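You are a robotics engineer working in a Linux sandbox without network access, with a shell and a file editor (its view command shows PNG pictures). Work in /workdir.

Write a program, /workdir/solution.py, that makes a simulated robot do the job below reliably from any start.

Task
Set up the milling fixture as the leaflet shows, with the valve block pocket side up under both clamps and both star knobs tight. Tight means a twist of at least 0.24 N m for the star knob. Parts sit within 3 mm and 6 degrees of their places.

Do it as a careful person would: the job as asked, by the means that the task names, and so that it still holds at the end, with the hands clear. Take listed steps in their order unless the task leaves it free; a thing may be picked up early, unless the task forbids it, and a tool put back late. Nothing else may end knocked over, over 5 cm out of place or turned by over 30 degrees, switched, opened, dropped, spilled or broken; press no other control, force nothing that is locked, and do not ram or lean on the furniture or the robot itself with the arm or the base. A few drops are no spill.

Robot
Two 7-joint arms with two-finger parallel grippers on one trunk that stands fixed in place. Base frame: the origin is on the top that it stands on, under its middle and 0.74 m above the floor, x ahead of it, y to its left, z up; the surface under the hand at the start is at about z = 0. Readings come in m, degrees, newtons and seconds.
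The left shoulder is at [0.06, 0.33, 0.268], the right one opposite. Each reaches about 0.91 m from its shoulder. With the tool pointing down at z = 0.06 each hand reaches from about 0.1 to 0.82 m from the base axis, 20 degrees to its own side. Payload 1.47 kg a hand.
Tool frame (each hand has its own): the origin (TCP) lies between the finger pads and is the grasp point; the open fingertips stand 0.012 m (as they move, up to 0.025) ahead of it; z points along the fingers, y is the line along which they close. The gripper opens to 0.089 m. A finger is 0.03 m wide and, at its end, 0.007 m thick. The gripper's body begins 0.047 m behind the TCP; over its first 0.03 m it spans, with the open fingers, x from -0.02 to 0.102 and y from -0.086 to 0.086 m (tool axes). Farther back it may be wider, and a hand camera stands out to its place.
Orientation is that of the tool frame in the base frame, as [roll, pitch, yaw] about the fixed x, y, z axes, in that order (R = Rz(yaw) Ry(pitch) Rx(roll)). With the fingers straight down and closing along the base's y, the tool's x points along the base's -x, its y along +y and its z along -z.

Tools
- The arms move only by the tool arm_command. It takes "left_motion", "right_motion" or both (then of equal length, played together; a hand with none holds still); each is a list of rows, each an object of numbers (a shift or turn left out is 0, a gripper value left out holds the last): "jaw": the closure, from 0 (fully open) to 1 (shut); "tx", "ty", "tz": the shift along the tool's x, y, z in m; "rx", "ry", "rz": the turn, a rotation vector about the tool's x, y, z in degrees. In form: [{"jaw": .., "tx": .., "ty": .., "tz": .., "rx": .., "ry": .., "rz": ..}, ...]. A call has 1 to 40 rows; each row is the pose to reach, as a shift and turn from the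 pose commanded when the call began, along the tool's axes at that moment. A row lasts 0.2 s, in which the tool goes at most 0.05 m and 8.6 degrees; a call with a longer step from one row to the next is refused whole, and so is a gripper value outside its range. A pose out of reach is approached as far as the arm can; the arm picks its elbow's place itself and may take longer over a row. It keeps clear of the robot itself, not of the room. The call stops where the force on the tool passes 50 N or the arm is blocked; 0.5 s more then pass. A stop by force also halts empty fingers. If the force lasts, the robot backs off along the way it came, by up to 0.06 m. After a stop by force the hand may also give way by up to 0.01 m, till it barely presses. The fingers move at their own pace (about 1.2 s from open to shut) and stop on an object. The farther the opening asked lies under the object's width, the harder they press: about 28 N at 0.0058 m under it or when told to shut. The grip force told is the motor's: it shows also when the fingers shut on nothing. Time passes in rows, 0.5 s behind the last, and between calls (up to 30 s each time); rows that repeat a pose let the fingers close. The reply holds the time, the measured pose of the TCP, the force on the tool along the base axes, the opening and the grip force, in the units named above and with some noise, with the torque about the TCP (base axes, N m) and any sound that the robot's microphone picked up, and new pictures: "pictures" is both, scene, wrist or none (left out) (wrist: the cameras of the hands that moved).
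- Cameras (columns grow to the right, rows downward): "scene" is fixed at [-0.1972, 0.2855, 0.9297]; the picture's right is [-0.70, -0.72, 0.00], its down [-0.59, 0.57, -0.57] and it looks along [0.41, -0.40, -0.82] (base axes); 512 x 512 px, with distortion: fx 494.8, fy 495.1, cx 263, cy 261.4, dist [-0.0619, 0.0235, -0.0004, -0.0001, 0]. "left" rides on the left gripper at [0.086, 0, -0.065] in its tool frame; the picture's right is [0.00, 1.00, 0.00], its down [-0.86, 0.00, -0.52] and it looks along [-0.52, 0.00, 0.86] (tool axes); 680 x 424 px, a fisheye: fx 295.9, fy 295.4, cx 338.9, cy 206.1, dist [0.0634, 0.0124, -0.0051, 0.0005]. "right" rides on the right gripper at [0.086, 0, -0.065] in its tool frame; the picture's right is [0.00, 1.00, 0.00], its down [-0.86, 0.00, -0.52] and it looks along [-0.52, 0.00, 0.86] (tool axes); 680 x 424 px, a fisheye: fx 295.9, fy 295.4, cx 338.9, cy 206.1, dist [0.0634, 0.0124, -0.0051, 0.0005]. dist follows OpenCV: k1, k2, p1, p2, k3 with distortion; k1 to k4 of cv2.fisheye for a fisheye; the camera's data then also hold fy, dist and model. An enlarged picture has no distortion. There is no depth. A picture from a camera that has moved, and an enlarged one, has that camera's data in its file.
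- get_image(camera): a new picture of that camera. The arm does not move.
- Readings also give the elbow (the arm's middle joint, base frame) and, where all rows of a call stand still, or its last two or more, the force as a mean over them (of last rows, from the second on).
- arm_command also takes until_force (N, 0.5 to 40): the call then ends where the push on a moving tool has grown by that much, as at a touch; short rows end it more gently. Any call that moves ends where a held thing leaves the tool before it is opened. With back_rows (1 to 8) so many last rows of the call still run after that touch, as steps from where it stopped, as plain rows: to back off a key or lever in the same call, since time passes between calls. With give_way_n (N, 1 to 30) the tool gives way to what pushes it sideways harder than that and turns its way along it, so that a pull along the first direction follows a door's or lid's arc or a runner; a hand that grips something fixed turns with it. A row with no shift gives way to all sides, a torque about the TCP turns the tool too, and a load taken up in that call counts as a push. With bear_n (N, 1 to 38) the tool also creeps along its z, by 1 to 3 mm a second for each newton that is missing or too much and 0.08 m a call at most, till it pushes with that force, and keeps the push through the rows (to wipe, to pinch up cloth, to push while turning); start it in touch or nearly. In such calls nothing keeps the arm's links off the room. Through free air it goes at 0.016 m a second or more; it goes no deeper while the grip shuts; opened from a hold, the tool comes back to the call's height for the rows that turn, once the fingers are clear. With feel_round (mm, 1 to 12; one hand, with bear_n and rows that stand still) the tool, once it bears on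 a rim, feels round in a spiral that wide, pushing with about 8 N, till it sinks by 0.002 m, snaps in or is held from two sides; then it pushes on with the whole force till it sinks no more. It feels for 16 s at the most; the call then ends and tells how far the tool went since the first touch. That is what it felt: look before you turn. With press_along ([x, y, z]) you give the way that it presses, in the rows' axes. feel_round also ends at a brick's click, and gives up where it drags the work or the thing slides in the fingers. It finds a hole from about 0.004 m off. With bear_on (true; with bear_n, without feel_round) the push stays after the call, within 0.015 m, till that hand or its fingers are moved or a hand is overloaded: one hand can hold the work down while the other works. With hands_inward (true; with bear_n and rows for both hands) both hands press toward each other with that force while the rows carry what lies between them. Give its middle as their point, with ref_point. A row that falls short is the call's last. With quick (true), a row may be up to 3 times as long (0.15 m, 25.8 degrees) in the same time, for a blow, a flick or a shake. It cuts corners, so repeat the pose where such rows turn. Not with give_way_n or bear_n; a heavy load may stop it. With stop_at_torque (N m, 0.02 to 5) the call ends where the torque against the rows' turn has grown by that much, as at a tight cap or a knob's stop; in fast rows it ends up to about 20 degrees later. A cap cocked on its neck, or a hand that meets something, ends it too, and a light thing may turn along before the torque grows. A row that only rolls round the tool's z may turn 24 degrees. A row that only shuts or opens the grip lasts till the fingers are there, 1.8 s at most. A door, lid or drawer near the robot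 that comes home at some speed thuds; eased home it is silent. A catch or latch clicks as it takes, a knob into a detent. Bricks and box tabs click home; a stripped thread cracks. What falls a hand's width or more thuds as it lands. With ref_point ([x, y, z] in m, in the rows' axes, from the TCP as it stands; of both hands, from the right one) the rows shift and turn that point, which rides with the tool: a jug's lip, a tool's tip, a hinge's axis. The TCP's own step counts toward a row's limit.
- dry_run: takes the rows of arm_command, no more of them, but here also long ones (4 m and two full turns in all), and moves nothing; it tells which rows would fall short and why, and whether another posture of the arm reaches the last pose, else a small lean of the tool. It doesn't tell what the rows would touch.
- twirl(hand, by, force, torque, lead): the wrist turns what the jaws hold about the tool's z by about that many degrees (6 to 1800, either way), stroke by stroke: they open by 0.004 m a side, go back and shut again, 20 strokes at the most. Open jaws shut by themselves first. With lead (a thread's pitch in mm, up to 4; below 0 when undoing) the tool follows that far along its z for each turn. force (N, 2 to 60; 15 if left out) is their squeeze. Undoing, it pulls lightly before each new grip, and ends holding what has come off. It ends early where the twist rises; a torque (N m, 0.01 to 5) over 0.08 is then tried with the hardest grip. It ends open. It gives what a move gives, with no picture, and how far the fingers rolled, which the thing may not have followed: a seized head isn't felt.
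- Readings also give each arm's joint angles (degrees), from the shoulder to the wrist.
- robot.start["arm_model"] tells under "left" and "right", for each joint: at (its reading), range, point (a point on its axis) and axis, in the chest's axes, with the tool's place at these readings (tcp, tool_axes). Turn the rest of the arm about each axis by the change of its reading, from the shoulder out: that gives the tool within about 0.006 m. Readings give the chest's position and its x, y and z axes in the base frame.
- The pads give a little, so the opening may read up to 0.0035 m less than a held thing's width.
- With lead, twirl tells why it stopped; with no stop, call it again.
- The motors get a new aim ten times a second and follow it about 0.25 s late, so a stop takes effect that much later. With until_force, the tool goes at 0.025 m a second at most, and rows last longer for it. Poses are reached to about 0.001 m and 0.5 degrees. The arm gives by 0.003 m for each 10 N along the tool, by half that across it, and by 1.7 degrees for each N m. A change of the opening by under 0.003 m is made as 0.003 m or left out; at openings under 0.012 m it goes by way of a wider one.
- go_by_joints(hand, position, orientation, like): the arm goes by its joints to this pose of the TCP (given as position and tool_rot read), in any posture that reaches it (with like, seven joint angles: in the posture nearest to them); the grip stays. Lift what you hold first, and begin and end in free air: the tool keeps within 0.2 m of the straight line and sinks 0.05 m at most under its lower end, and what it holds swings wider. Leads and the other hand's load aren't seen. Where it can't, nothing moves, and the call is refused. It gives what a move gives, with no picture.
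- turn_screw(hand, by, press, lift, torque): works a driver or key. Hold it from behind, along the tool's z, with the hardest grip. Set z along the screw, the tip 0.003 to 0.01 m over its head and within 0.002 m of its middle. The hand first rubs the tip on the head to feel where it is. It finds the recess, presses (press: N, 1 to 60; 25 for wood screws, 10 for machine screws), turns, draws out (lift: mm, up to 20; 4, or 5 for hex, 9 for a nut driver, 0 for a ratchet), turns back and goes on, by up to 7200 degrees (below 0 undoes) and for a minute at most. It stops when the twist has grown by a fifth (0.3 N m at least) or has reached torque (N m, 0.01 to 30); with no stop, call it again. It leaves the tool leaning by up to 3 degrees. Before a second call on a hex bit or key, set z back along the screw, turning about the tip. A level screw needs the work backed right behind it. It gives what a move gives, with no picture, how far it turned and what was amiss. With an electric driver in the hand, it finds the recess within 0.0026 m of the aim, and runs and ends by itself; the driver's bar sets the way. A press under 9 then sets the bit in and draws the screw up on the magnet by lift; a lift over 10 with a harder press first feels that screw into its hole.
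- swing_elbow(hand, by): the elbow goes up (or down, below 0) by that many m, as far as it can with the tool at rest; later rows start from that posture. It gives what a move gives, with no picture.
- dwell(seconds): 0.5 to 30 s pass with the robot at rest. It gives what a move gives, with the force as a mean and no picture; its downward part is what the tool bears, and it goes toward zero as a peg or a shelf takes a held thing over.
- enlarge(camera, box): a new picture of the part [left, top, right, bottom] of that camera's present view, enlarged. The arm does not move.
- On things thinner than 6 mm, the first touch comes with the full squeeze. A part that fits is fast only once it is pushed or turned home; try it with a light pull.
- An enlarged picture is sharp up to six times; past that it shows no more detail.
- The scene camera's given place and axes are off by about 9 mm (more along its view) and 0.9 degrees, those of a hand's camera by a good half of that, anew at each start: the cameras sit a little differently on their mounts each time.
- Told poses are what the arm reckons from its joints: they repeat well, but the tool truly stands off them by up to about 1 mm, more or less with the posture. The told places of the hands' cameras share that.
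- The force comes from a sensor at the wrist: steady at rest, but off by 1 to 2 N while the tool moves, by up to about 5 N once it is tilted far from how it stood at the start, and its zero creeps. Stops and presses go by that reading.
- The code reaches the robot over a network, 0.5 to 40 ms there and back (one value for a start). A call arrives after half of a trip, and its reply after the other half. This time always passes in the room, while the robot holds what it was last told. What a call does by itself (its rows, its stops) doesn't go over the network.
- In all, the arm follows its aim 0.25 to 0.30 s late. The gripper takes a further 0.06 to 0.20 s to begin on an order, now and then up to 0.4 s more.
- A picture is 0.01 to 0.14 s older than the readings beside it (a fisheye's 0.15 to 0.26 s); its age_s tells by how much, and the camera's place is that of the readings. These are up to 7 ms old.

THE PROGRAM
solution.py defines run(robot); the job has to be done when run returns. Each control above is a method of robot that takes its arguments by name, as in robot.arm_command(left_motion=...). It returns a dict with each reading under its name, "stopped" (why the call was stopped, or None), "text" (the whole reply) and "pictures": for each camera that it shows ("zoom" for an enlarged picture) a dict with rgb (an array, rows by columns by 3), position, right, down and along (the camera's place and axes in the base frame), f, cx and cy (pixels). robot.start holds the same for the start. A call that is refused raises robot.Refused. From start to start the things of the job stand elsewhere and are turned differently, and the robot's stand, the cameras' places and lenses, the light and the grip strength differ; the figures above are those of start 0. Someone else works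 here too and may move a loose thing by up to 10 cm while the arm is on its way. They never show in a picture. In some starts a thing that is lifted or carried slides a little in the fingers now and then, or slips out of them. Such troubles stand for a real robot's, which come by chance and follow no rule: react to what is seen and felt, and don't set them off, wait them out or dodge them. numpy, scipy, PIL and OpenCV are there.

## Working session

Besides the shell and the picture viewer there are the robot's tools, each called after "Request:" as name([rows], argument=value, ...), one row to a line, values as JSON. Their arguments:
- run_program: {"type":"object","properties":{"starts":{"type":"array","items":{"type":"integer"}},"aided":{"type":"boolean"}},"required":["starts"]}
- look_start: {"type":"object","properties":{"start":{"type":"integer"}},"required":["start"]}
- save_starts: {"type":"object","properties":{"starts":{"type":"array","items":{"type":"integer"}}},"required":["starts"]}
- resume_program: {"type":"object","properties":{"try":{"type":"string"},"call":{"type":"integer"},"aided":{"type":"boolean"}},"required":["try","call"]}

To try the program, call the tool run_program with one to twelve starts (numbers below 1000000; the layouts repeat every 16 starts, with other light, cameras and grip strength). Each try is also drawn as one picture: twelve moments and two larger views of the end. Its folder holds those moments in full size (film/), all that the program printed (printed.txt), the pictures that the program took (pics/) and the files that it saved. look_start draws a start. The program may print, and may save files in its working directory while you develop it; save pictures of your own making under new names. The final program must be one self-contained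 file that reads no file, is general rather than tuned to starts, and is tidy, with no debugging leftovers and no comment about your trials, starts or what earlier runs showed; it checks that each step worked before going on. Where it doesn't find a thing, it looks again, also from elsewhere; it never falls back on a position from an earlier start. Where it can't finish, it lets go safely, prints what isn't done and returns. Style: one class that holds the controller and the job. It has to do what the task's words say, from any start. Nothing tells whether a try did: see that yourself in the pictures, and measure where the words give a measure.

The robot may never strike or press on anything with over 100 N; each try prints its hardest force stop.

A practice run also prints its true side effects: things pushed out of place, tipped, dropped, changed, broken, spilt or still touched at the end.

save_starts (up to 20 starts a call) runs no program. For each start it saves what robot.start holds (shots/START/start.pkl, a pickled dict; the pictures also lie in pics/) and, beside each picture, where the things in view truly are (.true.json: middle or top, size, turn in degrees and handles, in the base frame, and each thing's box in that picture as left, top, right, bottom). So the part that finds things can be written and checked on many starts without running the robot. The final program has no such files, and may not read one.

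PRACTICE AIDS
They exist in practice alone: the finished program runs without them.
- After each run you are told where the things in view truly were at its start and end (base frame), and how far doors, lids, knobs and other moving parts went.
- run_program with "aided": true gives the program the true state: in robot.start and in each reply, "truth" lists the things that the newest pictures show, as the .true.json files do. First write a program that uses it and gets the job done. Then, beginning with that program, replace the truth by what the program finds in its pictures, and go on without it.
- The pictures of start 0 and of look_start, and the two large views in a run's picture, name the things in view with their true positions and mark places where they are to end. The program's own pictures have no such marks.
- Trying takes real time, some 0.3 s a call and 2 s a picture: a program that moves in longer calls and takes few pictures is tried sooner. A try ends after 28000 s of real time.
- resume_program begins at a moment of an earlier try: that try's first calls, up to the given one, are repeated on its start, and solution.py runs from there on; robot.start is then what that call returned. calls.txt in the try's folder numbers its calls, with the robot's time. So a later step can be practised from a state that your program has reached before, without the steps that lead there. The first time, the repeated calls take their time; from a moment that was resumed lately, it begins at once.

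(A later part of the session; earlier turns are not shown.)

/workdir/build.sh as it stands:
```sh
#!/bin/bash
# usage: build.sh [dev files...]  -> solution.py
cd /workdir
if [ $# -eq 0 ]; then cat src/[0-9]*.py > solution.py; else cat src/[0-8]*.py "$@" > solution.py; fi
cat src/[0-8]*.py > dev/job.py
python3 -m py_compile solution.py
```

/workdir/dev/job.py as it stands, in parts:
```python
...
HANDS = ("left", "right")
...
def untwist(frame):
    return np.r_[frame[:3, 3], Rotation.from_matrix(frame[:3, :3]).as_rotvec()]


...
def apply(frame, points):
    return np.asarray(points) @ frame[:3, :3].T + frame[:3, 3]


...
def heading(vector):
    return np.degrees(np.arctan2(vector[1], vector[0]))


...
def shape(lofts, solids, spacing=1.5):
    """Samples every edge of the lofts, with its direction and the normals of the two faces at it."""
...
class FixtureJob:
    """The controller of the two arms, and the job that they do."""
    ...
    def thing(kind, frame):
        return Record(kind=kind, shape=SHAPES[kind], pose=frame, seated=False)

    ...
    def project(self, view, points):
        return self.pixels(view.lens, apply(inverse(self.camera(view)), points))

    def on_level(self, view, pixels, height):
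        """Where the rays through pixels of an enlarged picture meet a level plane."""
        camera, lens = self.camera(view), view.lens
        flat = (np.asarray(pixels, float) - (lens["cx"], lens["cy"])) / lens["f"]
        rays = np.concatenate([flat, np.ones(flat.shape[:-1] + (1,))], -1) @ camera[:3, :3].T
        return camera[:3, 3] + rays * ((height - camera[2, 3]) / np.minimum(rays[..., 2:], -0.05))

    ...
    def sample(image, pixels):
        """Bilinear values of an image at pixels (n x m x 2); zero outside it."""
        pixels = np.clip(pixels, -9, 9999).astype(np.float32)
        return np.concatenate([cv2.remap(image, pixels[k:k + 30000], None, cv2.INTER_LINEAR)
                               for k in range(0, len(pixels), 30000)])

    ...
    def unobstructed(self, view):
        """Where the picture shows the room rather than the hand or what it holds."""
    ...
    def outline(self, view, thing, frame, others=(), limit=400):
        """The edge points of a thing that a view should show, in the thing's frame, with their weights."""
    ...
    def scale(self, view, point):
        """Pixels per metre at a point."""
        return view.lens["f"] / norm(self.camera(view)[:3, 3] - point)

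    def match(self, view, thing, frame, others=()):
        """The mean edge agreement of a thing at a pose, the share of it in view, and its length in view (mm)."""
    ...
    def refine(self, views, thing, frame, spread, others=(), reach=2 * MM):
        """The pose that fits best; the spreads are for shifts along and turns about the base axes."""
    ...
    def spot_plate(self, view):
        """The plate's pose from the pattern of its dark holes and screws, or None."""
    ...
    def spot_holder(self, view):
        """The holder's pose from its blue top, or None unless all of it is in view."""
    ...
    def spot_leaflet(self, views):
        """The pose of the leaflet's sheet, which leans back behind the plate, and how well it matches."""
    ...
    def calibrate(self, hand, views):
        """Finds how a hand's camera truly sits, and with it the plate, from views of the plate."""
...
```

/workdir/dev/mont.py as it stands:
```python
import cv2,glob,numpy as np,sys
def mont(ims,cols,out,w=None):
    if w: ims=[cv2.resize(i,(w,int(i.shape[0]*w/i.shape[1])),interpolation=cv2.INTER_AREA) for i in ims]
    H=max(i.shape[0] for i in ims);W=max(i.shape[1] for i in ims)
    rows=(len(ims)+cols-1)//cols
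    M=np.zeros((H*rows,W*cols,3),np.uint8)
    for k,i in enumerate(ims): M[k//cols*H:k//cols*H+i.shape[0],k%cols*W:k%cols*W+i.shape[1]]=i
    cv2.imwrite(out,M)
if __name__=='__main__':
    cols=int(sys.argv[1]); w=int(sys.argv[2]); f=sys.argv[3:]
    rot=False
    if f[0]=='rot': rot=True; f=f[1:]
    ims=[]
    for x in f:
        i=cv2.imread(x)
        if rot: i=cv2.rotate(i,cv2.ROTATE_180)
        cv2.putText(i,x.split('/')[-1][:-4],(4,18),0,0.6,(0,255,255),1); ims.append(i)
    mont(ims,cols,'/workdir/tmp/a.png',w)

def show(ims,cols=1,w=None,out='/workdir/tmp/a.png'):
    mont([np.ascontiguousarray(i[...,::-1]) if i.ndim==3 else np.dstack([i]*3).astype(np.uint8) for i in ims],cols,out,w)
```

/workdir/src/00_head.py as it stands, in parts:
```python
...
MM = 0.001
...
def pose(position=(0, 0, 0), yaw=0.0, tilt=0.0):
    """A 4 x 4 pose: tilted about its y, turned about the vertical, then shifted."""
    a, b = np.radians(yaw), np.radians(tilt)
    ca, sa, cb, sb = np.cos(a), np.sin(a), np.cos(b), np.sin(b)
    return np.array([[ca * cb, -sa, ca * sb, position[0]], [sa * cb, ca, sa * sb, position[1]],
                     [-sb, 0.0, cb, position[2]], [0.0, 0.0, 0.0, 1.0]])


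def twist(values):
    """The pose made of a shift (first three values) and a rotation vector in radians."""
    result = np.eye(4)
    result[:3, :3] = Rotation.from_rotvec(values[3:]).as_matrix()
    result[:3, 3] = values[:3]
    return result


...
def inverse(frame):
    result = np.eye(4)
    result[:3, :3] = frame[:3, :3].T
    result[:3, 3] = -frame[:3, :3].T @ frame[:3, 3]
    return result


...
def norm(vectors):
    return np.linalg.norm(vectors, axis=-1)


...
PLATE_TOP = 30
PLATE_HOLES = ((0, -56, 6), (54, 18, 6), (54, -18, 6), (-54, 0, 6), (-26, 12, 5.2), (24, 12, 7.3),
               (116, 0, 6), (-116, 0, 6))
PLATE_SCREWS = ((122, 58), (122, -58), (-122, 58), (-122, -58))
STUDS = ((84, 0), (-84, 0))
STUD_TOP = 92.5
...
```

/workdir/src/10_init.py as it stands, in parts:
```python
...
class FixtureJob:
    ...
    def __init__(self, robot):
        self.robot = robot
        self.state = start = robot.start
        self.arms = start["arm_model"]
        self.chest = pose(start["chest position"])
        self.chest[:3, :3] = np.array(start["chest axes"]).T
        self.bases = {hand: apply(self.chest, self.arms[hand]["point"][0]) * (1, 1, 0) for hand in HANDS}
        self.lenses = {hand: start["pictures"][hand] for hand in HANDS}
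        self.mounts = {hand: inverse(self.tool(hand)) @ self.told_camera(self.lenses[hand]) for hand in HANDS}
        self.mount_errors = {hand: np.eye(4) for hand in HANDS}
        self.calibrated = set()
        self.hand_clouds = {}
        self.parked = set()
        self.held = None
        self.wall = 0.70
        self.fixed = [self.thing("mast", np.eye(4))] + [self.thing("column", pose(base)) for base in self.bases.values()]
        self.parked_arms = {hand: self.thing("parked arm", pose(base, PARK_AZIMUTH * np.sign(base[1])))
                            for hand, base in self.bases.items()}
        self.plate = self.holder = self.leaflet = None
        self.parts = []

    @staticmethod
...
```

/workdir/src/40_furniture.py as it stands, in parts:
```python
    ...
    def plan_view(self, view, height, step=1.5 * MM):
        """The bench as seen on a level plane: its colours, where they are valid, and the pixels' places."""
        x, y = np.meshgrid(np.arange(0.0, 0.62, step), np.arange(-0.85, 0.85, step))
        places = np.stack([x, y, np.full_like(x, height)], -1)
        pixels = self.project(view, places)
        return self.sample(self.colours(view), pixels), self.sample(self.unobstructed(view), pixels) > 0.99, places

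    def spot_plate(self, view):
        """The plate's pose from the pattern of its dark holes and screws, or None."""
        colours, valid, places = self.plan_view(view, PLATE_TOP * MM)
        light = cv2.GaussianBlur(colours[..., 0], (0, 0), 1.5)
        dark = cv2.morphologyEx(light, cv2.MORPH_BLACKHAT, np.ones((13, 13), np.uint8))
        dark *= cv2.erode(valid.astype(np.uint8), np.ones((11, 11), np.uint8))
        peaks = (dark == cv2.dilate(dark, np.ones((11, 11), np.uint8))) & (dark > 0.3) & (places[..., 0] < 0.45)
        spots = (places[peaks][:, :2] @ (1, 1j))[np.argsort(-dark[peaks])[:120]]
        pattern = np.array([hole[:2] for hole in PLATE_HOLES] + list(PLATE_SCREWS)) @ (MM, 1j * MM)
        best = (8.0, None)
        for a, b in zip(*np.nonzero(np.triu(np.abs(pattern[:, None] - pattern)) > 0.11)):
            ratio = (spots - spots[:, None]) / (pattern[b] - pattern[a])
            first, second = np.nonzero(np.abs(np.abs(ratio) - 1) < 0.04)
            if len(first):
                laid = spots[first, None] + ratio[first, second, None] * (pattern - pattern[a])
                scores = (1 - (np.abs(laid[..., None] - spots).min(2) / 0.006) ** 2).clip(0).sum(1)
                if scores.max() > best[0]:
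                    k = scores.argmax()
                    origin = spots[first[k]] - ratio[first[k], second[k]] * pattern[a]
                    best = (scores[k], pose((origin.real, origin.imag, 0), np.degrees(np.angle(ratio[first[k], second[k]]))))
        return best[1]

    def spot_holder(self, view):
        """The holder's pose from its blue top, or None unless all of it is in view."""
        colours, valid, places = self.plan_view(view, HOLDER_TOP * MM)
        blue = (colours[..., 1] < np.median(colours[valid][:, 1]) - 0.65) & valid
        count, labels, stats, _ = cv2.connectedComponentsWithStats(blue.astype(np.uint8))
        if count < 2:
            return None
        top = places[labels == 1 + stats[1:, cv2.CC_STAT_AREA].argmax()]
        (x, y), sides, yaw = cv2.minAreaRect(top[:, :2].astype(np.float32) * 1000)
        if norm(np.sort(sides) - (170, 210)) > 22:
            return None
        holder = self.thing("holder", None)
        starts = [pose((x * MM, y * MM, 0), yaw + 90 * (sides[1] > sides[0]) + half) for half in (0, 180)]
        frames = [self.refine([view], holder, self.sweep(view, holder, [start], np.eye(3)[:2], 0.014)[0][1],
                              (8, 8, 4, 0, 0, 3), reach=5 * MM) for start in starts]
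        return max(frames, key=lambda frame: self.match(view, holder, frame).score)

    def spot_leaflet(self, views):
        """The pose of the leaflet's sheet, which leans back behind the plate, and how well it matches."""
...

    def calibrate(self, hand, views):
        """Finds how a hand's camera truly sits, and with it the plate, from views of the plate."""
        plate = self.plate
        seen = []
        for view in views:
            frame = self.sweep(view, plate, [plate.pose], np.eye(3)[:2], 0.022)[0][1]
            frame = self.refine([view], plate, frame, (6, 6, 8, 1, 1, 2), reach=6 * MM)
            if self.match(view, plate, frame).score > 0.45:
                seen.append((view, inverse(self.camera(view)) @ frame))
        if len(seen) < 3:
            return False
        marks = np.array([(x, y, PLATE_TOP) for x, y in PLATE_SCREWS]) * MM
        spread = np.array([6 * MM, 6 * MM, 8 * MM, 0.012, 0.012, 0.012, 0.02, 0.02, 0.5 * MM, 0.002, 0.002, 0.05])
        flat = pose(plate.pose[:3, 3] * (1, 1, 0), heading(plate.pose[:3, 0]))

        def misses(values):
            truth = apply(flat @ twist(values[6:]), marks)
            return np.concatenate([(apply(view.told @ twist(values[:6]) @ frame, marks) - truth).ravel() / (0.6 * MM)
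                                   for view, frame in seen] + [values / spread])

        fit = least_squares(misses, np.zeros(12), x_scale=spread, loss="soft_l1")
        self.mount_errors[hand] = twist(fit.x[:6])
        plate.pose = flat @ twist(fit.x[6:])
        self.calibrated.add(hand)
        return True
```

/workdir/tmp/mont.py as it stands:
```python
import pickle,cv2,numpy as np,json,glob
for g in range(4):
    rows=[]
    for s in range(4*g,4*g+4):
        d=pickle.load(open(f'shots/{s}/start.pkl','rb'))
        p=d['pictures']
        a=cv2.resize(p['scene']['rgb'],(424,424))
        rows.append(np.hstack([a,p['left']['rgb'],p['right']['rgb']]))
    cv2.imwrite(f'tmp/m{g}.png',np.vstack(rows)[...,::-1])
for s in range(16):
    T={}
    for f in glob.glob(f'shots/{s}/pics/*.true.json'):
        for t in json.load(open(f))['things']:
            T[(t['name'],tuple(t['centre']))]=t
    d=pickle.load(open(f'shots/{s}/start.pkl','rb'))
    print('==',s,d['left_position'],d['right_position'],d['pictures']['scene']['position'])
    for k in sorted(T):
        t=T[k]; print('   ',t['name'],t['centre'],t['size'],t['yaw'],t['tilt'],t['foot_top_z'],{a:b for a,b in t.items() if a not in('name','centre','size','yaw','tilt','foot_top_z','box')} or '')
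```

View /workdir/tmp/a.png

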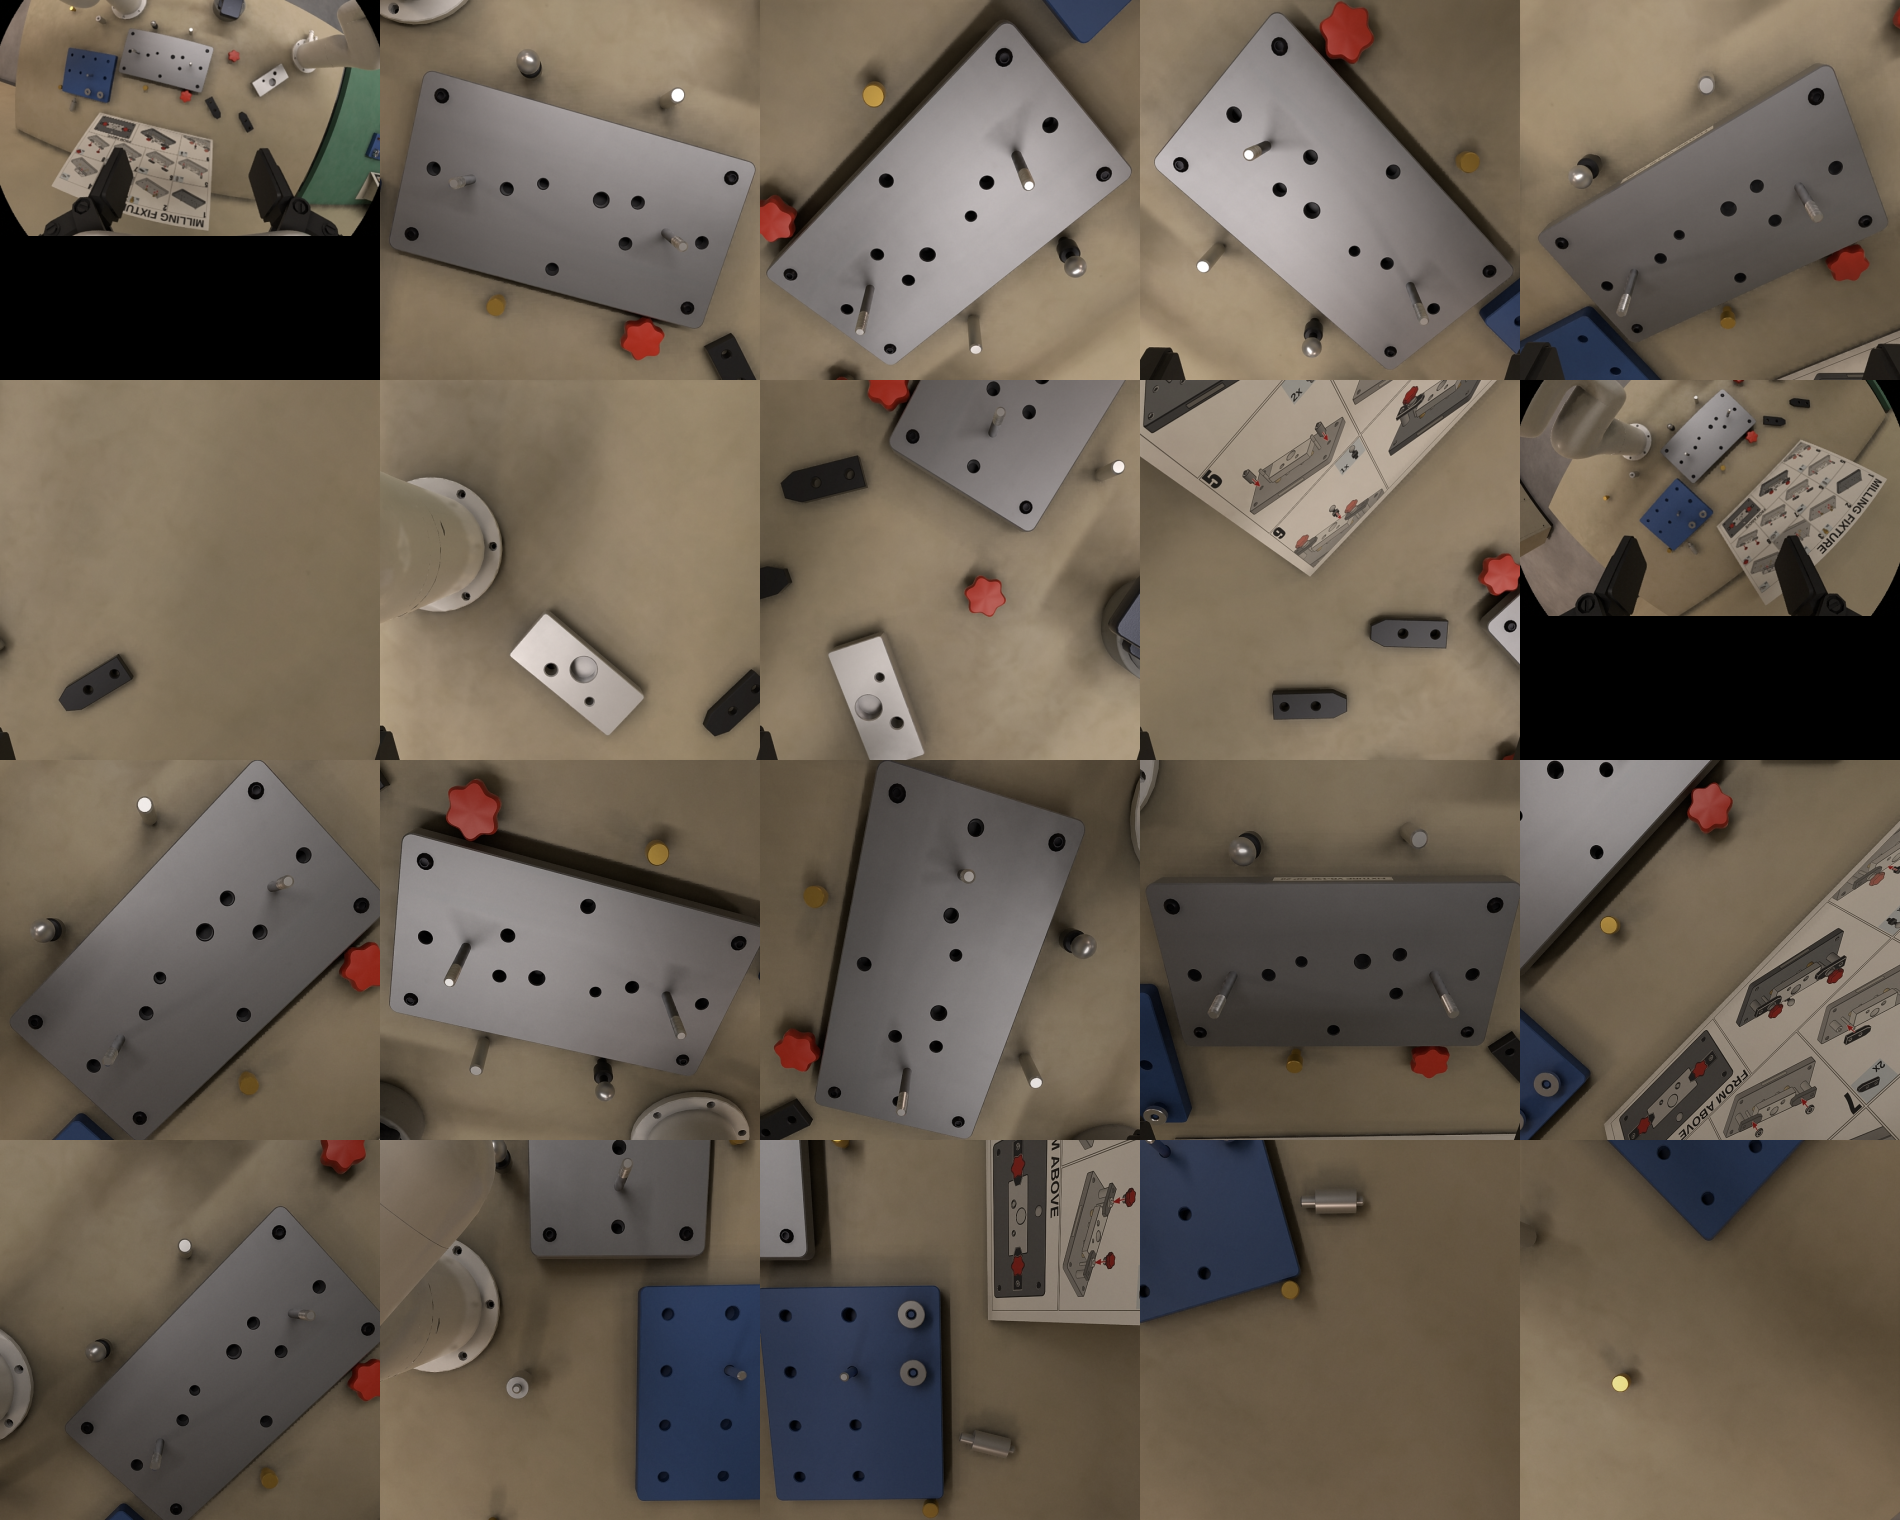

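```bash
cd /workdir && cat > dev/viz.py <<'EOF'
import sys,pickle,time,json,glob; sys.path.insert(0,'/workdir/dev')
from job import *
from mont import show
np.set_printoptions(suppress=True,linewidth=170,precision=4)
def overlay(J,v,things,crop=None,size=480,gain=1.0,others=()):
    im=v.lens['rgb']
    if crop is None: x0,y0,s=0,0,size/im.shape[1]; H=int(im.shape[0]*s)
    else:
        c=J.project(v,crop[0]); r=crop[1]*J.scale(v,crop[0]); x0,y0=c-r; s=size/2/r; H=size
    M=np.array([[s,0,-x0*s],[0,s,-y0*s]])
    out=cv2.warpAffine(im,M,(size,H),flags=cv2.INTER_CUBIC)
    out=(255*(out/255.*gain).clip(0,1)**0.75).astype(np.uint8)
    for t in things:
        o=J.outline(v,t,t.pose,others,limit=2000)
        if len(o.points)==0: continue
        p=(J.project(v,apply(t.pose,o.points))-(x0,y0))*s
        for x,y in p:
            if 0<=x<size and 0<=y<H: cv2.circle(out,(int(x*16),int(y*16)),8,(0,255,0),-1,cv2.LINE_AA,4)
    return out
def load(d):
    V,start=pickle.load(open(d+'/survey.pkl','rb'))
    J=FixtureJob(Record(start=start)); return J,V
def fmt(f): return None if f is None else f"{(f[:3,3]*1000).round(1)} yaw {heading(f[:3,0]):.2f} z {f[:3,2].round(4)}"
EOF
cat > dev/t3.py <<'EOF'
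from viz import *
J,V=load(sys.argv[1])
J.plate=J.thing('plate',J.spot_plate(V[0]))
ims=[]
for h in HANDS:
    t=time.time(); cal=[v for v in V if v.tag=='cal' and v.hand==h]
    print(J.calibrate(h,cal),fmt(J.plate.pose),untwist(J.mount_errors[h])*[1e3,1e3,1e3,57.3,57.3,57.3],time.time()-t)
    for v in cal:
        f=J.refine([v],J.plate,J.plate.pose,(3,3,3,0,0,0)); print('   ',(f-J.plate.pose)[:3,3]*1000,vars(J.match(v,J.plate,f)))
    ims+=[overlay(J,v,[J.plate],size=900) for v in cal[1:3]]
for v in V:
    if v.tag=='over': print(fmt(J.spot_holder(v)))
t=time.time();s,f=J.spot_leaflet([v for v in V if v.tag=='over']);print(s,fmt(f),time.time()-t)
show(ims,2)
EOF
cd dev; python3 t3.py ../runs/010_start3;  python3 t3.py ../runs/010_start0
```

```text
True [229.3 297.6   5.3] yaw 89.90 z [-0.0007 -0.0003  1.    ] [2.1962 1.998  1.2774 0.2127 0.8341 0.2451] 0.4042224884033203
    [-0.2359  0.7866  1.7201] {'score': np.float64(0.8772147575867233), 'share': np.float64(0.979375), 'length': np.float64(1326.9940441992082)}
    [ 1.4226  0.7403 -1.2845] {'score': np.float64(0.6510563309725277), 'share': np.float64(0.89078125), 'length': np.float64(1300.4618011290909)}
    [0.3157 1.0893 4.0906] {'score': np.float64(0.7879228242769714), 'share': np.float64(0.9813913316582914), 'length': np.float64(1300.0697206497653)}
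    [ 0.0953  0.323  -0.8357] {'score': np.float64(0.8342411687671876), 'share': np.float64(1.0), 'length': np.float64(1300.3773568506015)}
False [229.3 297.6   5.3] yaw 89.90 z [-0.0007 -0.0003  1.    ] [0. 0. 0. 0. 0. 0.] 0.41141653060913086
    [-0.4689  0.5594 -0.3317] {'score': np.float64(0.17096711530497907), 'share': np.float64(0.837734375), 'length': np.float64(1133.6146636468752)}
    [ 1.4054 -0.2841  0.3412] {'score': np.float64(0.26235551206807395), 'share': np.float64(1.0), 'length': np.float64(1435.6965951519278)}
    [-1.6443  0.002   0.477 ] {'score': np.float64(0.47958544096264044), 'share': np.float64(1.0), 'length': np.float64(1347.5117151045595)}
    [-0.3228  0.5519 -0.3812] {'score': np.float64(0.49027644909667883), 'share': np.float64(1.0), 'length': np.float64(1453.9654471942695)}
[313.6  12.9  -1. ] yaw -86.92 z [ 0. -0.  1.]
[307.2  13.4   8.1] yaw -87.00 z [0. 0. 1.]
0.775083795448022 [444.9 286.1   3.4] yaw 9.35 z [-0.8632 -0.1534  0.4809] 1.4903759956359863
True [ 232.1 -152.3   14.3] yaw 85.57 z [-0.0001 -0.0011  1.    ] [ 6.013   3.634  -7.4855 -0.0878 -1.7336  3.9684] 0.3736379146575928
    [-0.5124 -0.177   2.3082] {'score': np.float64(0.9325703892568189), 'share': np.float64(1.0), 'length': np.float64(1356.436975617245)}
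    [-0.0524  0.0872 -0.2412] {'score': np.float64(0.7651694496014683), 'share': np.float64(1.0), 'length': np.float64(1438.8972095036254)}
    [0.0097 0.4141 0.9118] {'score': np.float64(0.8321009035685508), 'share': np.float64(1.0), 'length': np.float64(1332.0214934405417)}
    [ 0.3096 -0.2488  0.2427] {'score': np.float64(0.5767396083943397), 'share': np.float64(1.0), 'length': np.float64(1441.5396208861077)}
False [ 232.1 -152.3   14.3] yaw 85.57 z [-0.0001 -0.0011  1.    ] [0. 0. 0. 0. 0. 0.] 0.35830044746398926
    [-0.5316  0.0229  0.6102] {'score': np.float64(0.30673279272799514), 'share': np.float64(0.984375), 'length': np.float64(1334.1789339253628)}
    [-0.0124 -0.222   0.4073] {'score': np.float64(0.3116178148536402), 'share': np.float64(1.0), 'length': np.float64(1455.8595416610906)}
    [-0.2405 -0.3717 -0.0814] {'score': np.float64(0.3248551832432971), 'share': np.float64(0.9941896984924622), 'length': np.float64(1310.6995770147223)}
    [-0.2879  0.1055  0.5711] {'score': np.float64(0.22062152431390714), 'share': np.float64(1.0), 'length': np.float64(1450.330607504835)}
[ 307.8 -423.1   13.1] yaw -93.79 z [0. 0. 1.]
[ 337.6 -414.5    6.8] yaw -89.15 z [-0. -0.  1.]
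0.5306099684069562 [ 452.3 -159.6   -0.3] yaw 1.06 z [-0.8955 -0.016   0.4449] 1.3143410682678223
```

View /workdir/tmp/a.png

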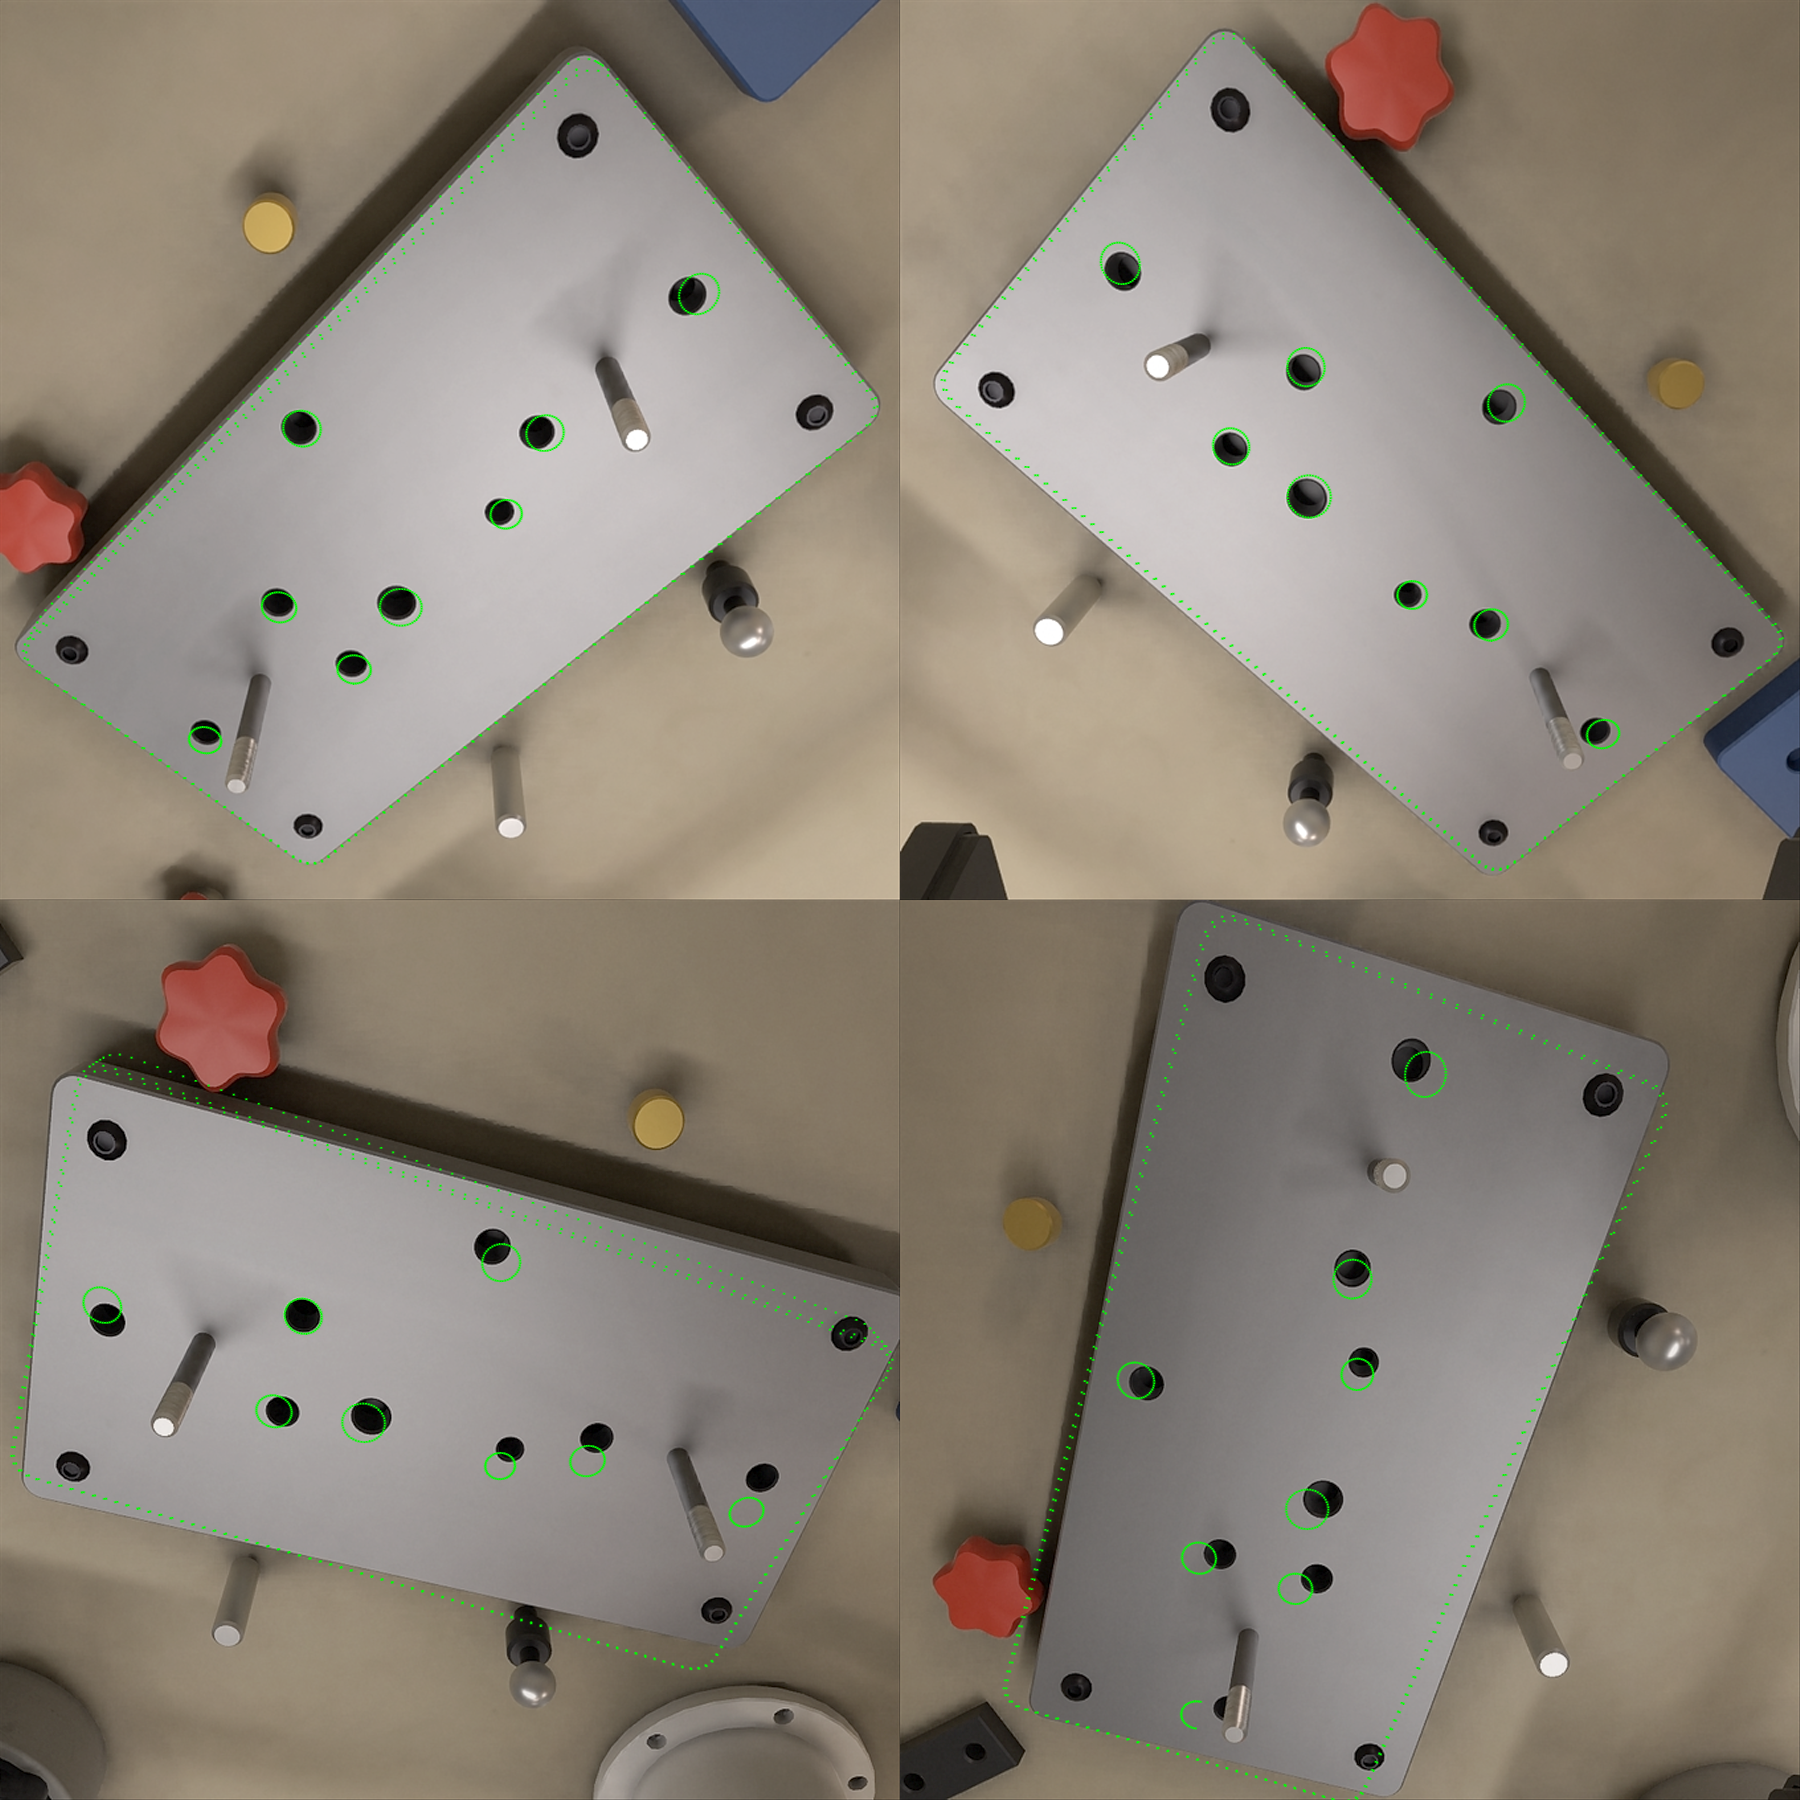

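```bash
cd /workdir && python3 - <<'EOF'
s=open('src/40_furniture.py').read()
a=s.index('    def spot_plate'); b=s.index('    def spot_holder')
s=s[:a]+'''    def spot_plate(self, view):
        """The plate's pose from the pattern of its dark holes and screws, or None."""
        colours, valid, places = self.plan_view(view, PLATE_TOP * MM)
        light = cv2.GaussianBlur(colours[..., 0], (0, 0), 1.5)
        dark = cv2.morphologyEx(light, cv2.MORPH_BLACKHAT, np.ones((13, 13), np.uint8))
        dark = cv2.GaussianBlur(dark, (0, 0), 1.5) * cv2.erode(valid.astype(np.uint8), np.ones((9, 9), np.uint8))
        peaks = (dark == cv2.dilate(dark, np.ones((11, 11), np.uint8))) & (dark > 0.2) & (places[..., 0] < 0.45)
        spots = (places[peaks][:, :2] @ (1, 1j))[np.argsort(-dark[peaks])[:120]]
        pattern = PLATE_MARKS[:, :2] @ (1, 1j)
        best = (6.5, None)
        for a, b in zip(*np.nonzero(np.triu(np.abs(pattern[:, None] - pattern)) > 0.11)):
            ratio = (spots - spots[:, None]) / (pattern[b] - pattern[a])
            first, second = np.nonzero(np.abs(np.abs(ratio) - 1) < 0.05)
            if len(first):
                laid = spots[first, None] + ratio[first, second, None] * (pattern - pattern[a])
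                scores = (1 - (np.abs(laid[..., None] - spots).min(2) / 0.006) ** 2).clip(0).sum(1)
                if scores.max() > best[0]:
                    k = scores.argmax()
                    origin = spots[first[k]] - ratio[first[k], second[k]] * pattern[a]
                    best = (scores[k], pose((origin.real, origin.imag, 0), np.degrees(np.angle(ratio[first[k], second[k]]))))
        return best[1]

    def dark_disc(self, view, place, radius):
        """The pixel at the middle of a level dark disc near a place, or None if it isn't seen whole."""
        step = 0.2 * MM
        ticks = np.arange(-75, 76) * step
        pixels = self.project(view, place + np.stack([*np.meshgrid(ticks, ticks), np.zeros((151, 151))], -1))
        valid = self.sample(self.unobstructed(view), pixels) > 0.99
        if not valid[50:100, 50:100].all():
            return None
        light = np.exp(cv2.GaussianBlur(self.sample(self.colours(view), pixels)[..., 0], (0, 0), 1.0))
        dark = (light < (np.percentile(light[50:100, 50:100], 10) + np.median(light[valid])) / 2) | ~valid
        _, labels, stats, _ = cv2.connectedComponentsWithStats(dark.astype(np.uint8))
        label = np.bincount(labels[50:100, 50:100].ravel(), minlength=2)[1:].argmax() + 1
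        rims = cv2.findContours((labels == label).astype(np.uint8), cv2.RETR_EXTERNAL, cv2.CHAIN_APPROX_NONE)[0]
        if not rims or len(rims[0]) < 40:
            return None
        middle, sides, _ = cv2.fitEllipse(rims[0])
        radii = norm(rims[0][:, 0] - middle) * step
        if abs(radii.mean() - radius) > 0.9 * MM or radii.std() > 0.3 * MM:
            return None
        return self.project(view, place + np.r_[(np.array(middle) - 75) * step, 0])

'''+s[b:]
a=s.index('    def calibrate')
s=s[:a]+'''    def calibrate(self, hand, views):
        """Finds how a hand's camera truly sits, and with it the plate, from views of the plate's holes."""
        seen = []
        for view in views:
            frame = self.spot_plate(view)
            if frame is not None:
                discs = [(mark[:3], self.dark_disc(view, apply(frame, mark[:3]), mark[3])) for mark in PLATE_MARKS]
                discs = [disc for disc in discs if disc[1] is not None]
                if len(discs) >= 5:
                    seen.append((view, *map(np.array, zip(*discs))))
        if len(seen) < 3:
            return False
        flat = pose(self.plate.pose[:3, 3] * (1, 1, 0), heading(self.plate.pose[:3, 0]))
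        spread = np.r_[[6 * MM] * 3, [0.012] * 3, 0.02, 0.02, 0.5 * MM, 0.002, 0.002, 0.05,
                       np.tile([0.3 * MM] * 3 + [0.0006] * 3, len(seen))]

        def misses(values):
            errors = values[12:].reshape(-1, 6)
            return np.concatenate([(self.pixels(view.lens, apply(inverse(view.told @ twist(error) @ twist(values[:6]))
                                                                 @ flat @ twist(values[6:12]), marks)) - pixels).ravel() / 0.4
                                   for (view, marks, pixels), error in zip(seen, errors)] + [values / spread])

        fit = least_squares(misses, np.zeros(len(spread)), x_scale=spread)
        fit = least_squares(misses, fit.x, x_scale=spread, loss="soft_l1", f_scale=2)
        self.last_fit = (fit, seen)
        if np.median(np.abs(fit.fun)) > 1.5:
            return False
        self.mount_errors[hand] = twist(fit.x[:6])
        self.plates[hand] = self.plate.pose = flat @ twist(fit.x[6:12])
        self.calibrated.add(hand)
        return True

'''
open('src/40_furniture.py','w').write(s)
s=open('src/00_head.py').read()
s=s.replace('''STUDS = ((84''','''PLATE_MARKS = np.array([(x, y, PLATE_TOP, r) for x, y, r in PLATE_HOLES] + [(x, y, PLATE_TOP + 1, 6.3) for x, y in PLATE_SCREWS]) * MM
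STUDS = ((84''')
open('src/00_head.py','w').write(s)
s=open('src/10_init.py').read()
s=s.replace('''        self.parts = []
''','''        self.plates = {}
        self.parts = []
''')
open('src/10_init.py','w').write(s)
EOF
./build.sh dev/e5.py; cd dev; cat > t3.py <<'EOF'
from viz import *
J,V=load(sys.argv[1])
J.plate=J.thing('plate',J.spot_plate(V[0]))
ims=[]
for h in HANDS:
    t=time.time(); cal=[v for v in V if v.tag=='cal' and v.hand==h]
    print(J.calibrate(h,cal),fmt(J.plate.pose),untwist(J.mount_errors[h])*[1e3,1e3,1e3,57.3,57.3,57.3],time.time()-t)
    fit,seen=J.last_fit
    print([len(s[1]) for s in seen], np.abs(fit.fun[:2*sum(len(s[1]) for s in seen)]).mean()*0.4); print((fit.x[12:].reshape(-1,6)*1000).round(2))
    ims+=[overlay(J,v,[J.plate],size=900) for v in cal[1:3]]
for v in V:
    if v.tag=='over': print(fmt(J.spot_holder(v)))
t=time.time();s,f=J.spot_leaflet([v for v in V if v.tag=='over']);print(s,fmt(f),time.time()-t)
show(ims[:2],2)
EOF
python3 t3.py ../runs/010_start3;  python3 t3.py ../runs/010_start0
```

```text
True [229.6 299.3  -0.2] yaw 89.91 z [ 0.0003 -0.0009  1.    ] [ 3.4222 -3.1156 -1.7817 -0.5418  0.6448  0.3522] 0.3783149719238281
[11, 12, 11, 12] 0.13073022617845462
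[[-0.04 -0.2   0.07  0.35 -0.09  0.1 ]
 [ 0.02  0.12 -0.02 -0.26 -0.22  1.13]
 [ 0.12  0.01 -0.18  0.04  0.14 -0.04]
 [-0.09  0.05  0.12 -0.15  0.19 -1.25]]
True [228.5 299.5  -0.2] yaw 90.14 z [0.0014 0.0001 1.    ] [ 4.7604 -5.3732 10.7573  0.3531  0.1804  0.1976] 0.3586747646331787
[11, 12, 12, 12] 0.18462425385461184
[[ 0.3  -0.46 -2.28  1.23  0.38  0.19]
 [ 0.23 -0.21  0.62  0.18  1.13 -3.44]
 [-0.36  0.32  0.32 -0.86 -0.96  1.05]
 [-0.17  0.3  -0.12 -0.33 -0.46  0.17]]
[314.   13.7  -1.8] yaw -87.08 z [ 0. -0.  1.]
[316.8  18.5  -0.6] yaw -87.13 z [-0. -0.  1.]
0.8877994039494899 [447.4 293.4   3.4] yaw 8.34 z [-0.8755 -0.1326  0.4647] 1.1872825622558594
True [ 231.  -151.7    0.6] yaw 89.05 z [-0.0003  0.002   1.    ] [ 1.8309 -1.0146 -3.1386 -0.1587 -0.5655  0.7638] 0.32935643196105957
[12, 12, 12, 12] 0.16772963465797375
[[-0.74  0.98 -0.09 -1.09 -0.51 -1.6 ]
 [ 0.41 -0.05 -0.17  0.15  0.27  0.92]
 [-0.27 -0.02  0.44 -0.01 -0.16 -0.42]
 [ 0.49 -0.66 -0.11  0.8   0.36  0.79]]
True [ 229.4 -151.6    0.3] yaw 88.71 z [0.001  0.0006 1.    ] [ 3.2235 -1.9347  9.2989 -0.2916 -1.0397  1.2927] 0.35419178009033203
[12, 12, 11, 12] 0.1760714792685192
[[ -0.18   0.49  -0.66  -0.68  -0.25  -0.18]
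 [ -0.26  -0.44   0.2    0.66  -0.85   0.62]
 [  0.35  -0.07   0.2    0.14   1.77 -11.04]
 [  0.11   0.04   0.08  -0.14  -0.09   1.23]]
[ 326.4 -420.9    4.7] yaw -90.47 z [0. 0. 1.]
[ 331.1 -419.6    1.3] yaw -90.58 z [-0. -0.  1.]
0.8613124197978658 [ 459.7 -135.1    6.1] yaw -1.20 z [-0.8734  0.0205  0.4866] 1.1580924987792969
```

View /workdir/tmp/a.png

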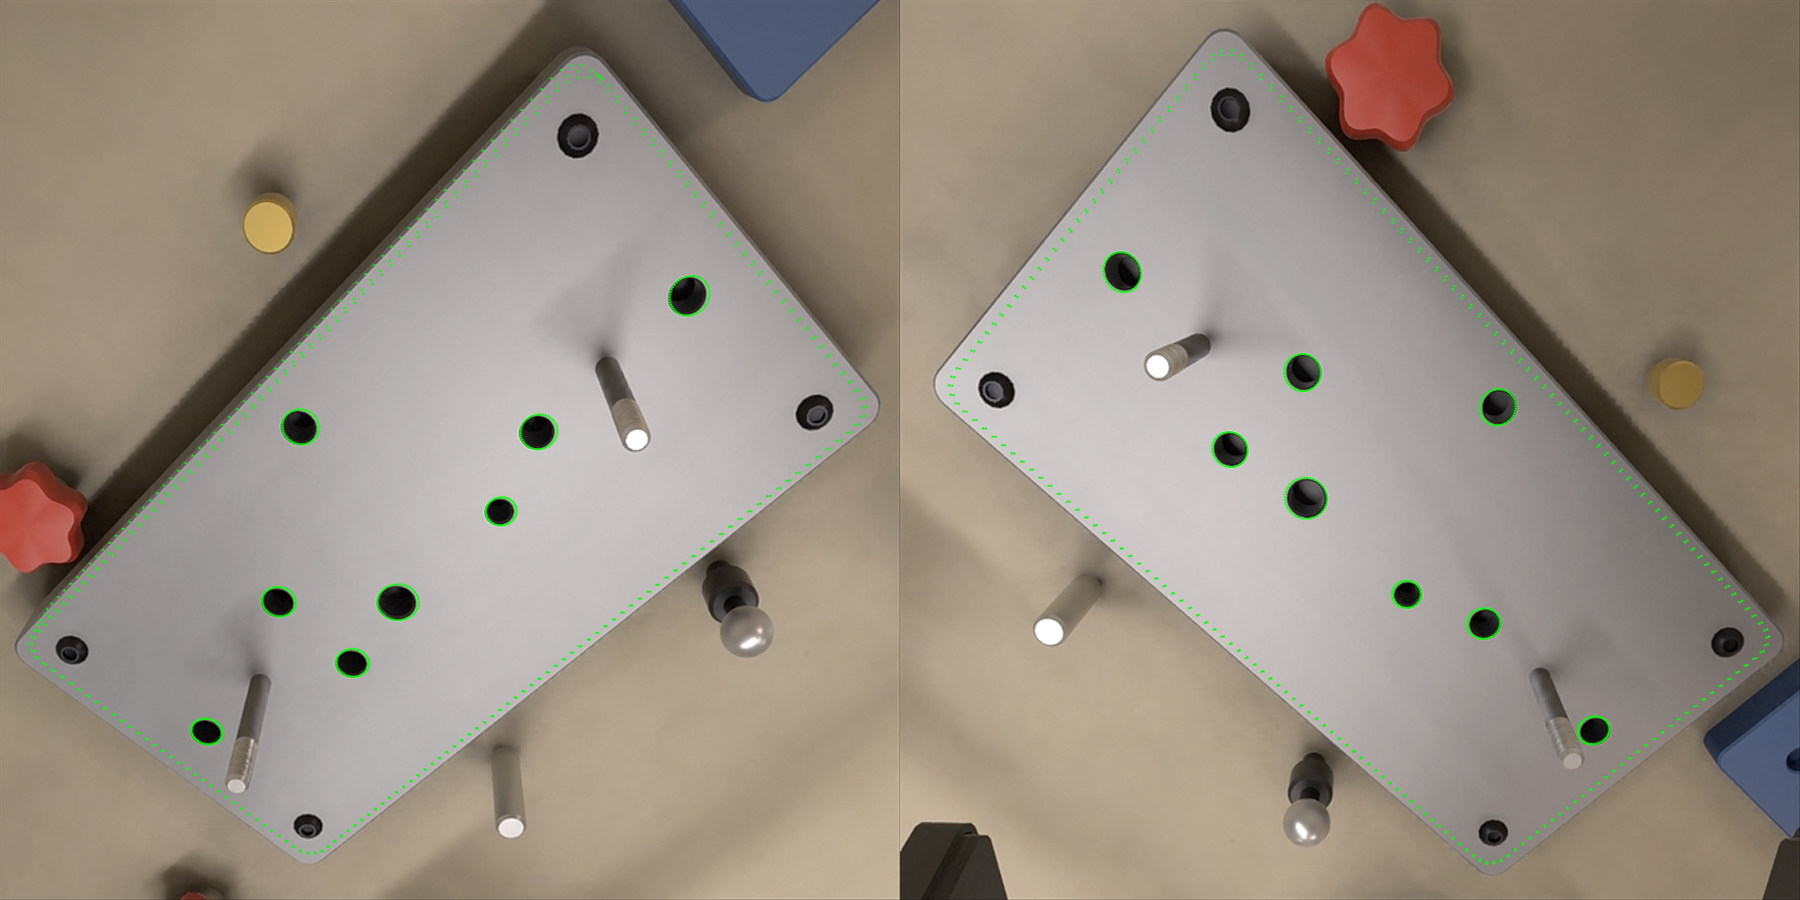

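```bash
cd /workdir/dev; cat > t4.py <<'EOF'
from viz import *
J,V=load(sys.argv[1])
J.plate=J.thing('plate',J.spot_plate(V[0]))
for h in HANDS:
    cal=[v for v in V if v.tag=='cal' and v.hand==h]
    J.calibrate(h,cal); fit,seen=J.last_fit
    for (v,marks,pix),e in zip(seen,fit.x[12:].reshape(-1,6)):
        v.told=v.told@twist(e)
        q=apply(inverse(J.plate.pose),J.on_level(v,pix,0.03+J.plate.pose[2,3]))
        s=np.arange(-0.006,0.009,0.0001); out=[]
        for ax,sg,half,oth in ((0,1,.136,.05),(0,-1,.136,.05),(1,1,.072,.1),(1,-1,.072,.1)):
            t=np.linspace(-oth,oth,60); P=np.zeros((60,len(s),3)); P[...,ax]=sg*(half+s); P[...,1-ax]=t[:,None]; P[...,2]=0.03
            c=J.sample(J.colours(v),J.project(v,apply(J.plate.pose,P)))[...,0]
            g=np.abs(np.diff(np.median(c,0))); out.append(round((half+s[g.argmax()])*1000,1))
        print(h,out)
EOF
python3 t4.py ../runs/010_start0;python3 t4.py ../runs/010_start3
```

```text
left [np.float64(139.6), np.float64(139.1), np.float64(74.1), np.float64(74.9)]
left [np.float64(139.0), np.float64(139.0), np.float64(74.2), np.float64(74.0)]
left [np.float64(139.2), np.float64(139.1), np.float64(74.3), np.float64(75.0)]
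left [np.float64(139.9), np.float64(139.5), np.float64(74.0), np.float64(74.4)]
right [np.float64(139.1), np.float64(139.1), np.float64(74.1), np.float64(74.8)]
right [np.float64(139.0), np.float64(139.3), np.float64(74.4), np.float64(74.0)]
right [np.float64(139.4), np.float64(139.1), np.float64(74.0), np.float64(75.1)]
right [np.float64(139.7), np.float64(139.7), np.float64(76.2), np.float64(73.9)]
left [np.float64(139.3), np.float64(139.0), np.float64(74.1), np.float64(75.0)]
left [np.float64(133.7), np.float64(139.3), np.float64(74.0), np.float64(74.1)]
left [np.float64(139.1), np.float64(139.1), np.float64(74.2), np.float64(74.9)]
left [np.float64(139.1), np.float64(139.1), np.float64(74.3), np.float64(77.0)]
right [np.float64(138.2), np.float64(138.4), np.float64(74.0), np.float64(74.8)]
right [np.float64(139.1), np.float64(139.1), np.float64(74.1), np.float64(77.8)]
right [np.float64(139.3), np.float64(138.9), np.float64(74.2), np.float64(75.0)]
right [np.float64(139.1), np.float64(139.2), np.float64(74.0), np.float64(79.8)]
```

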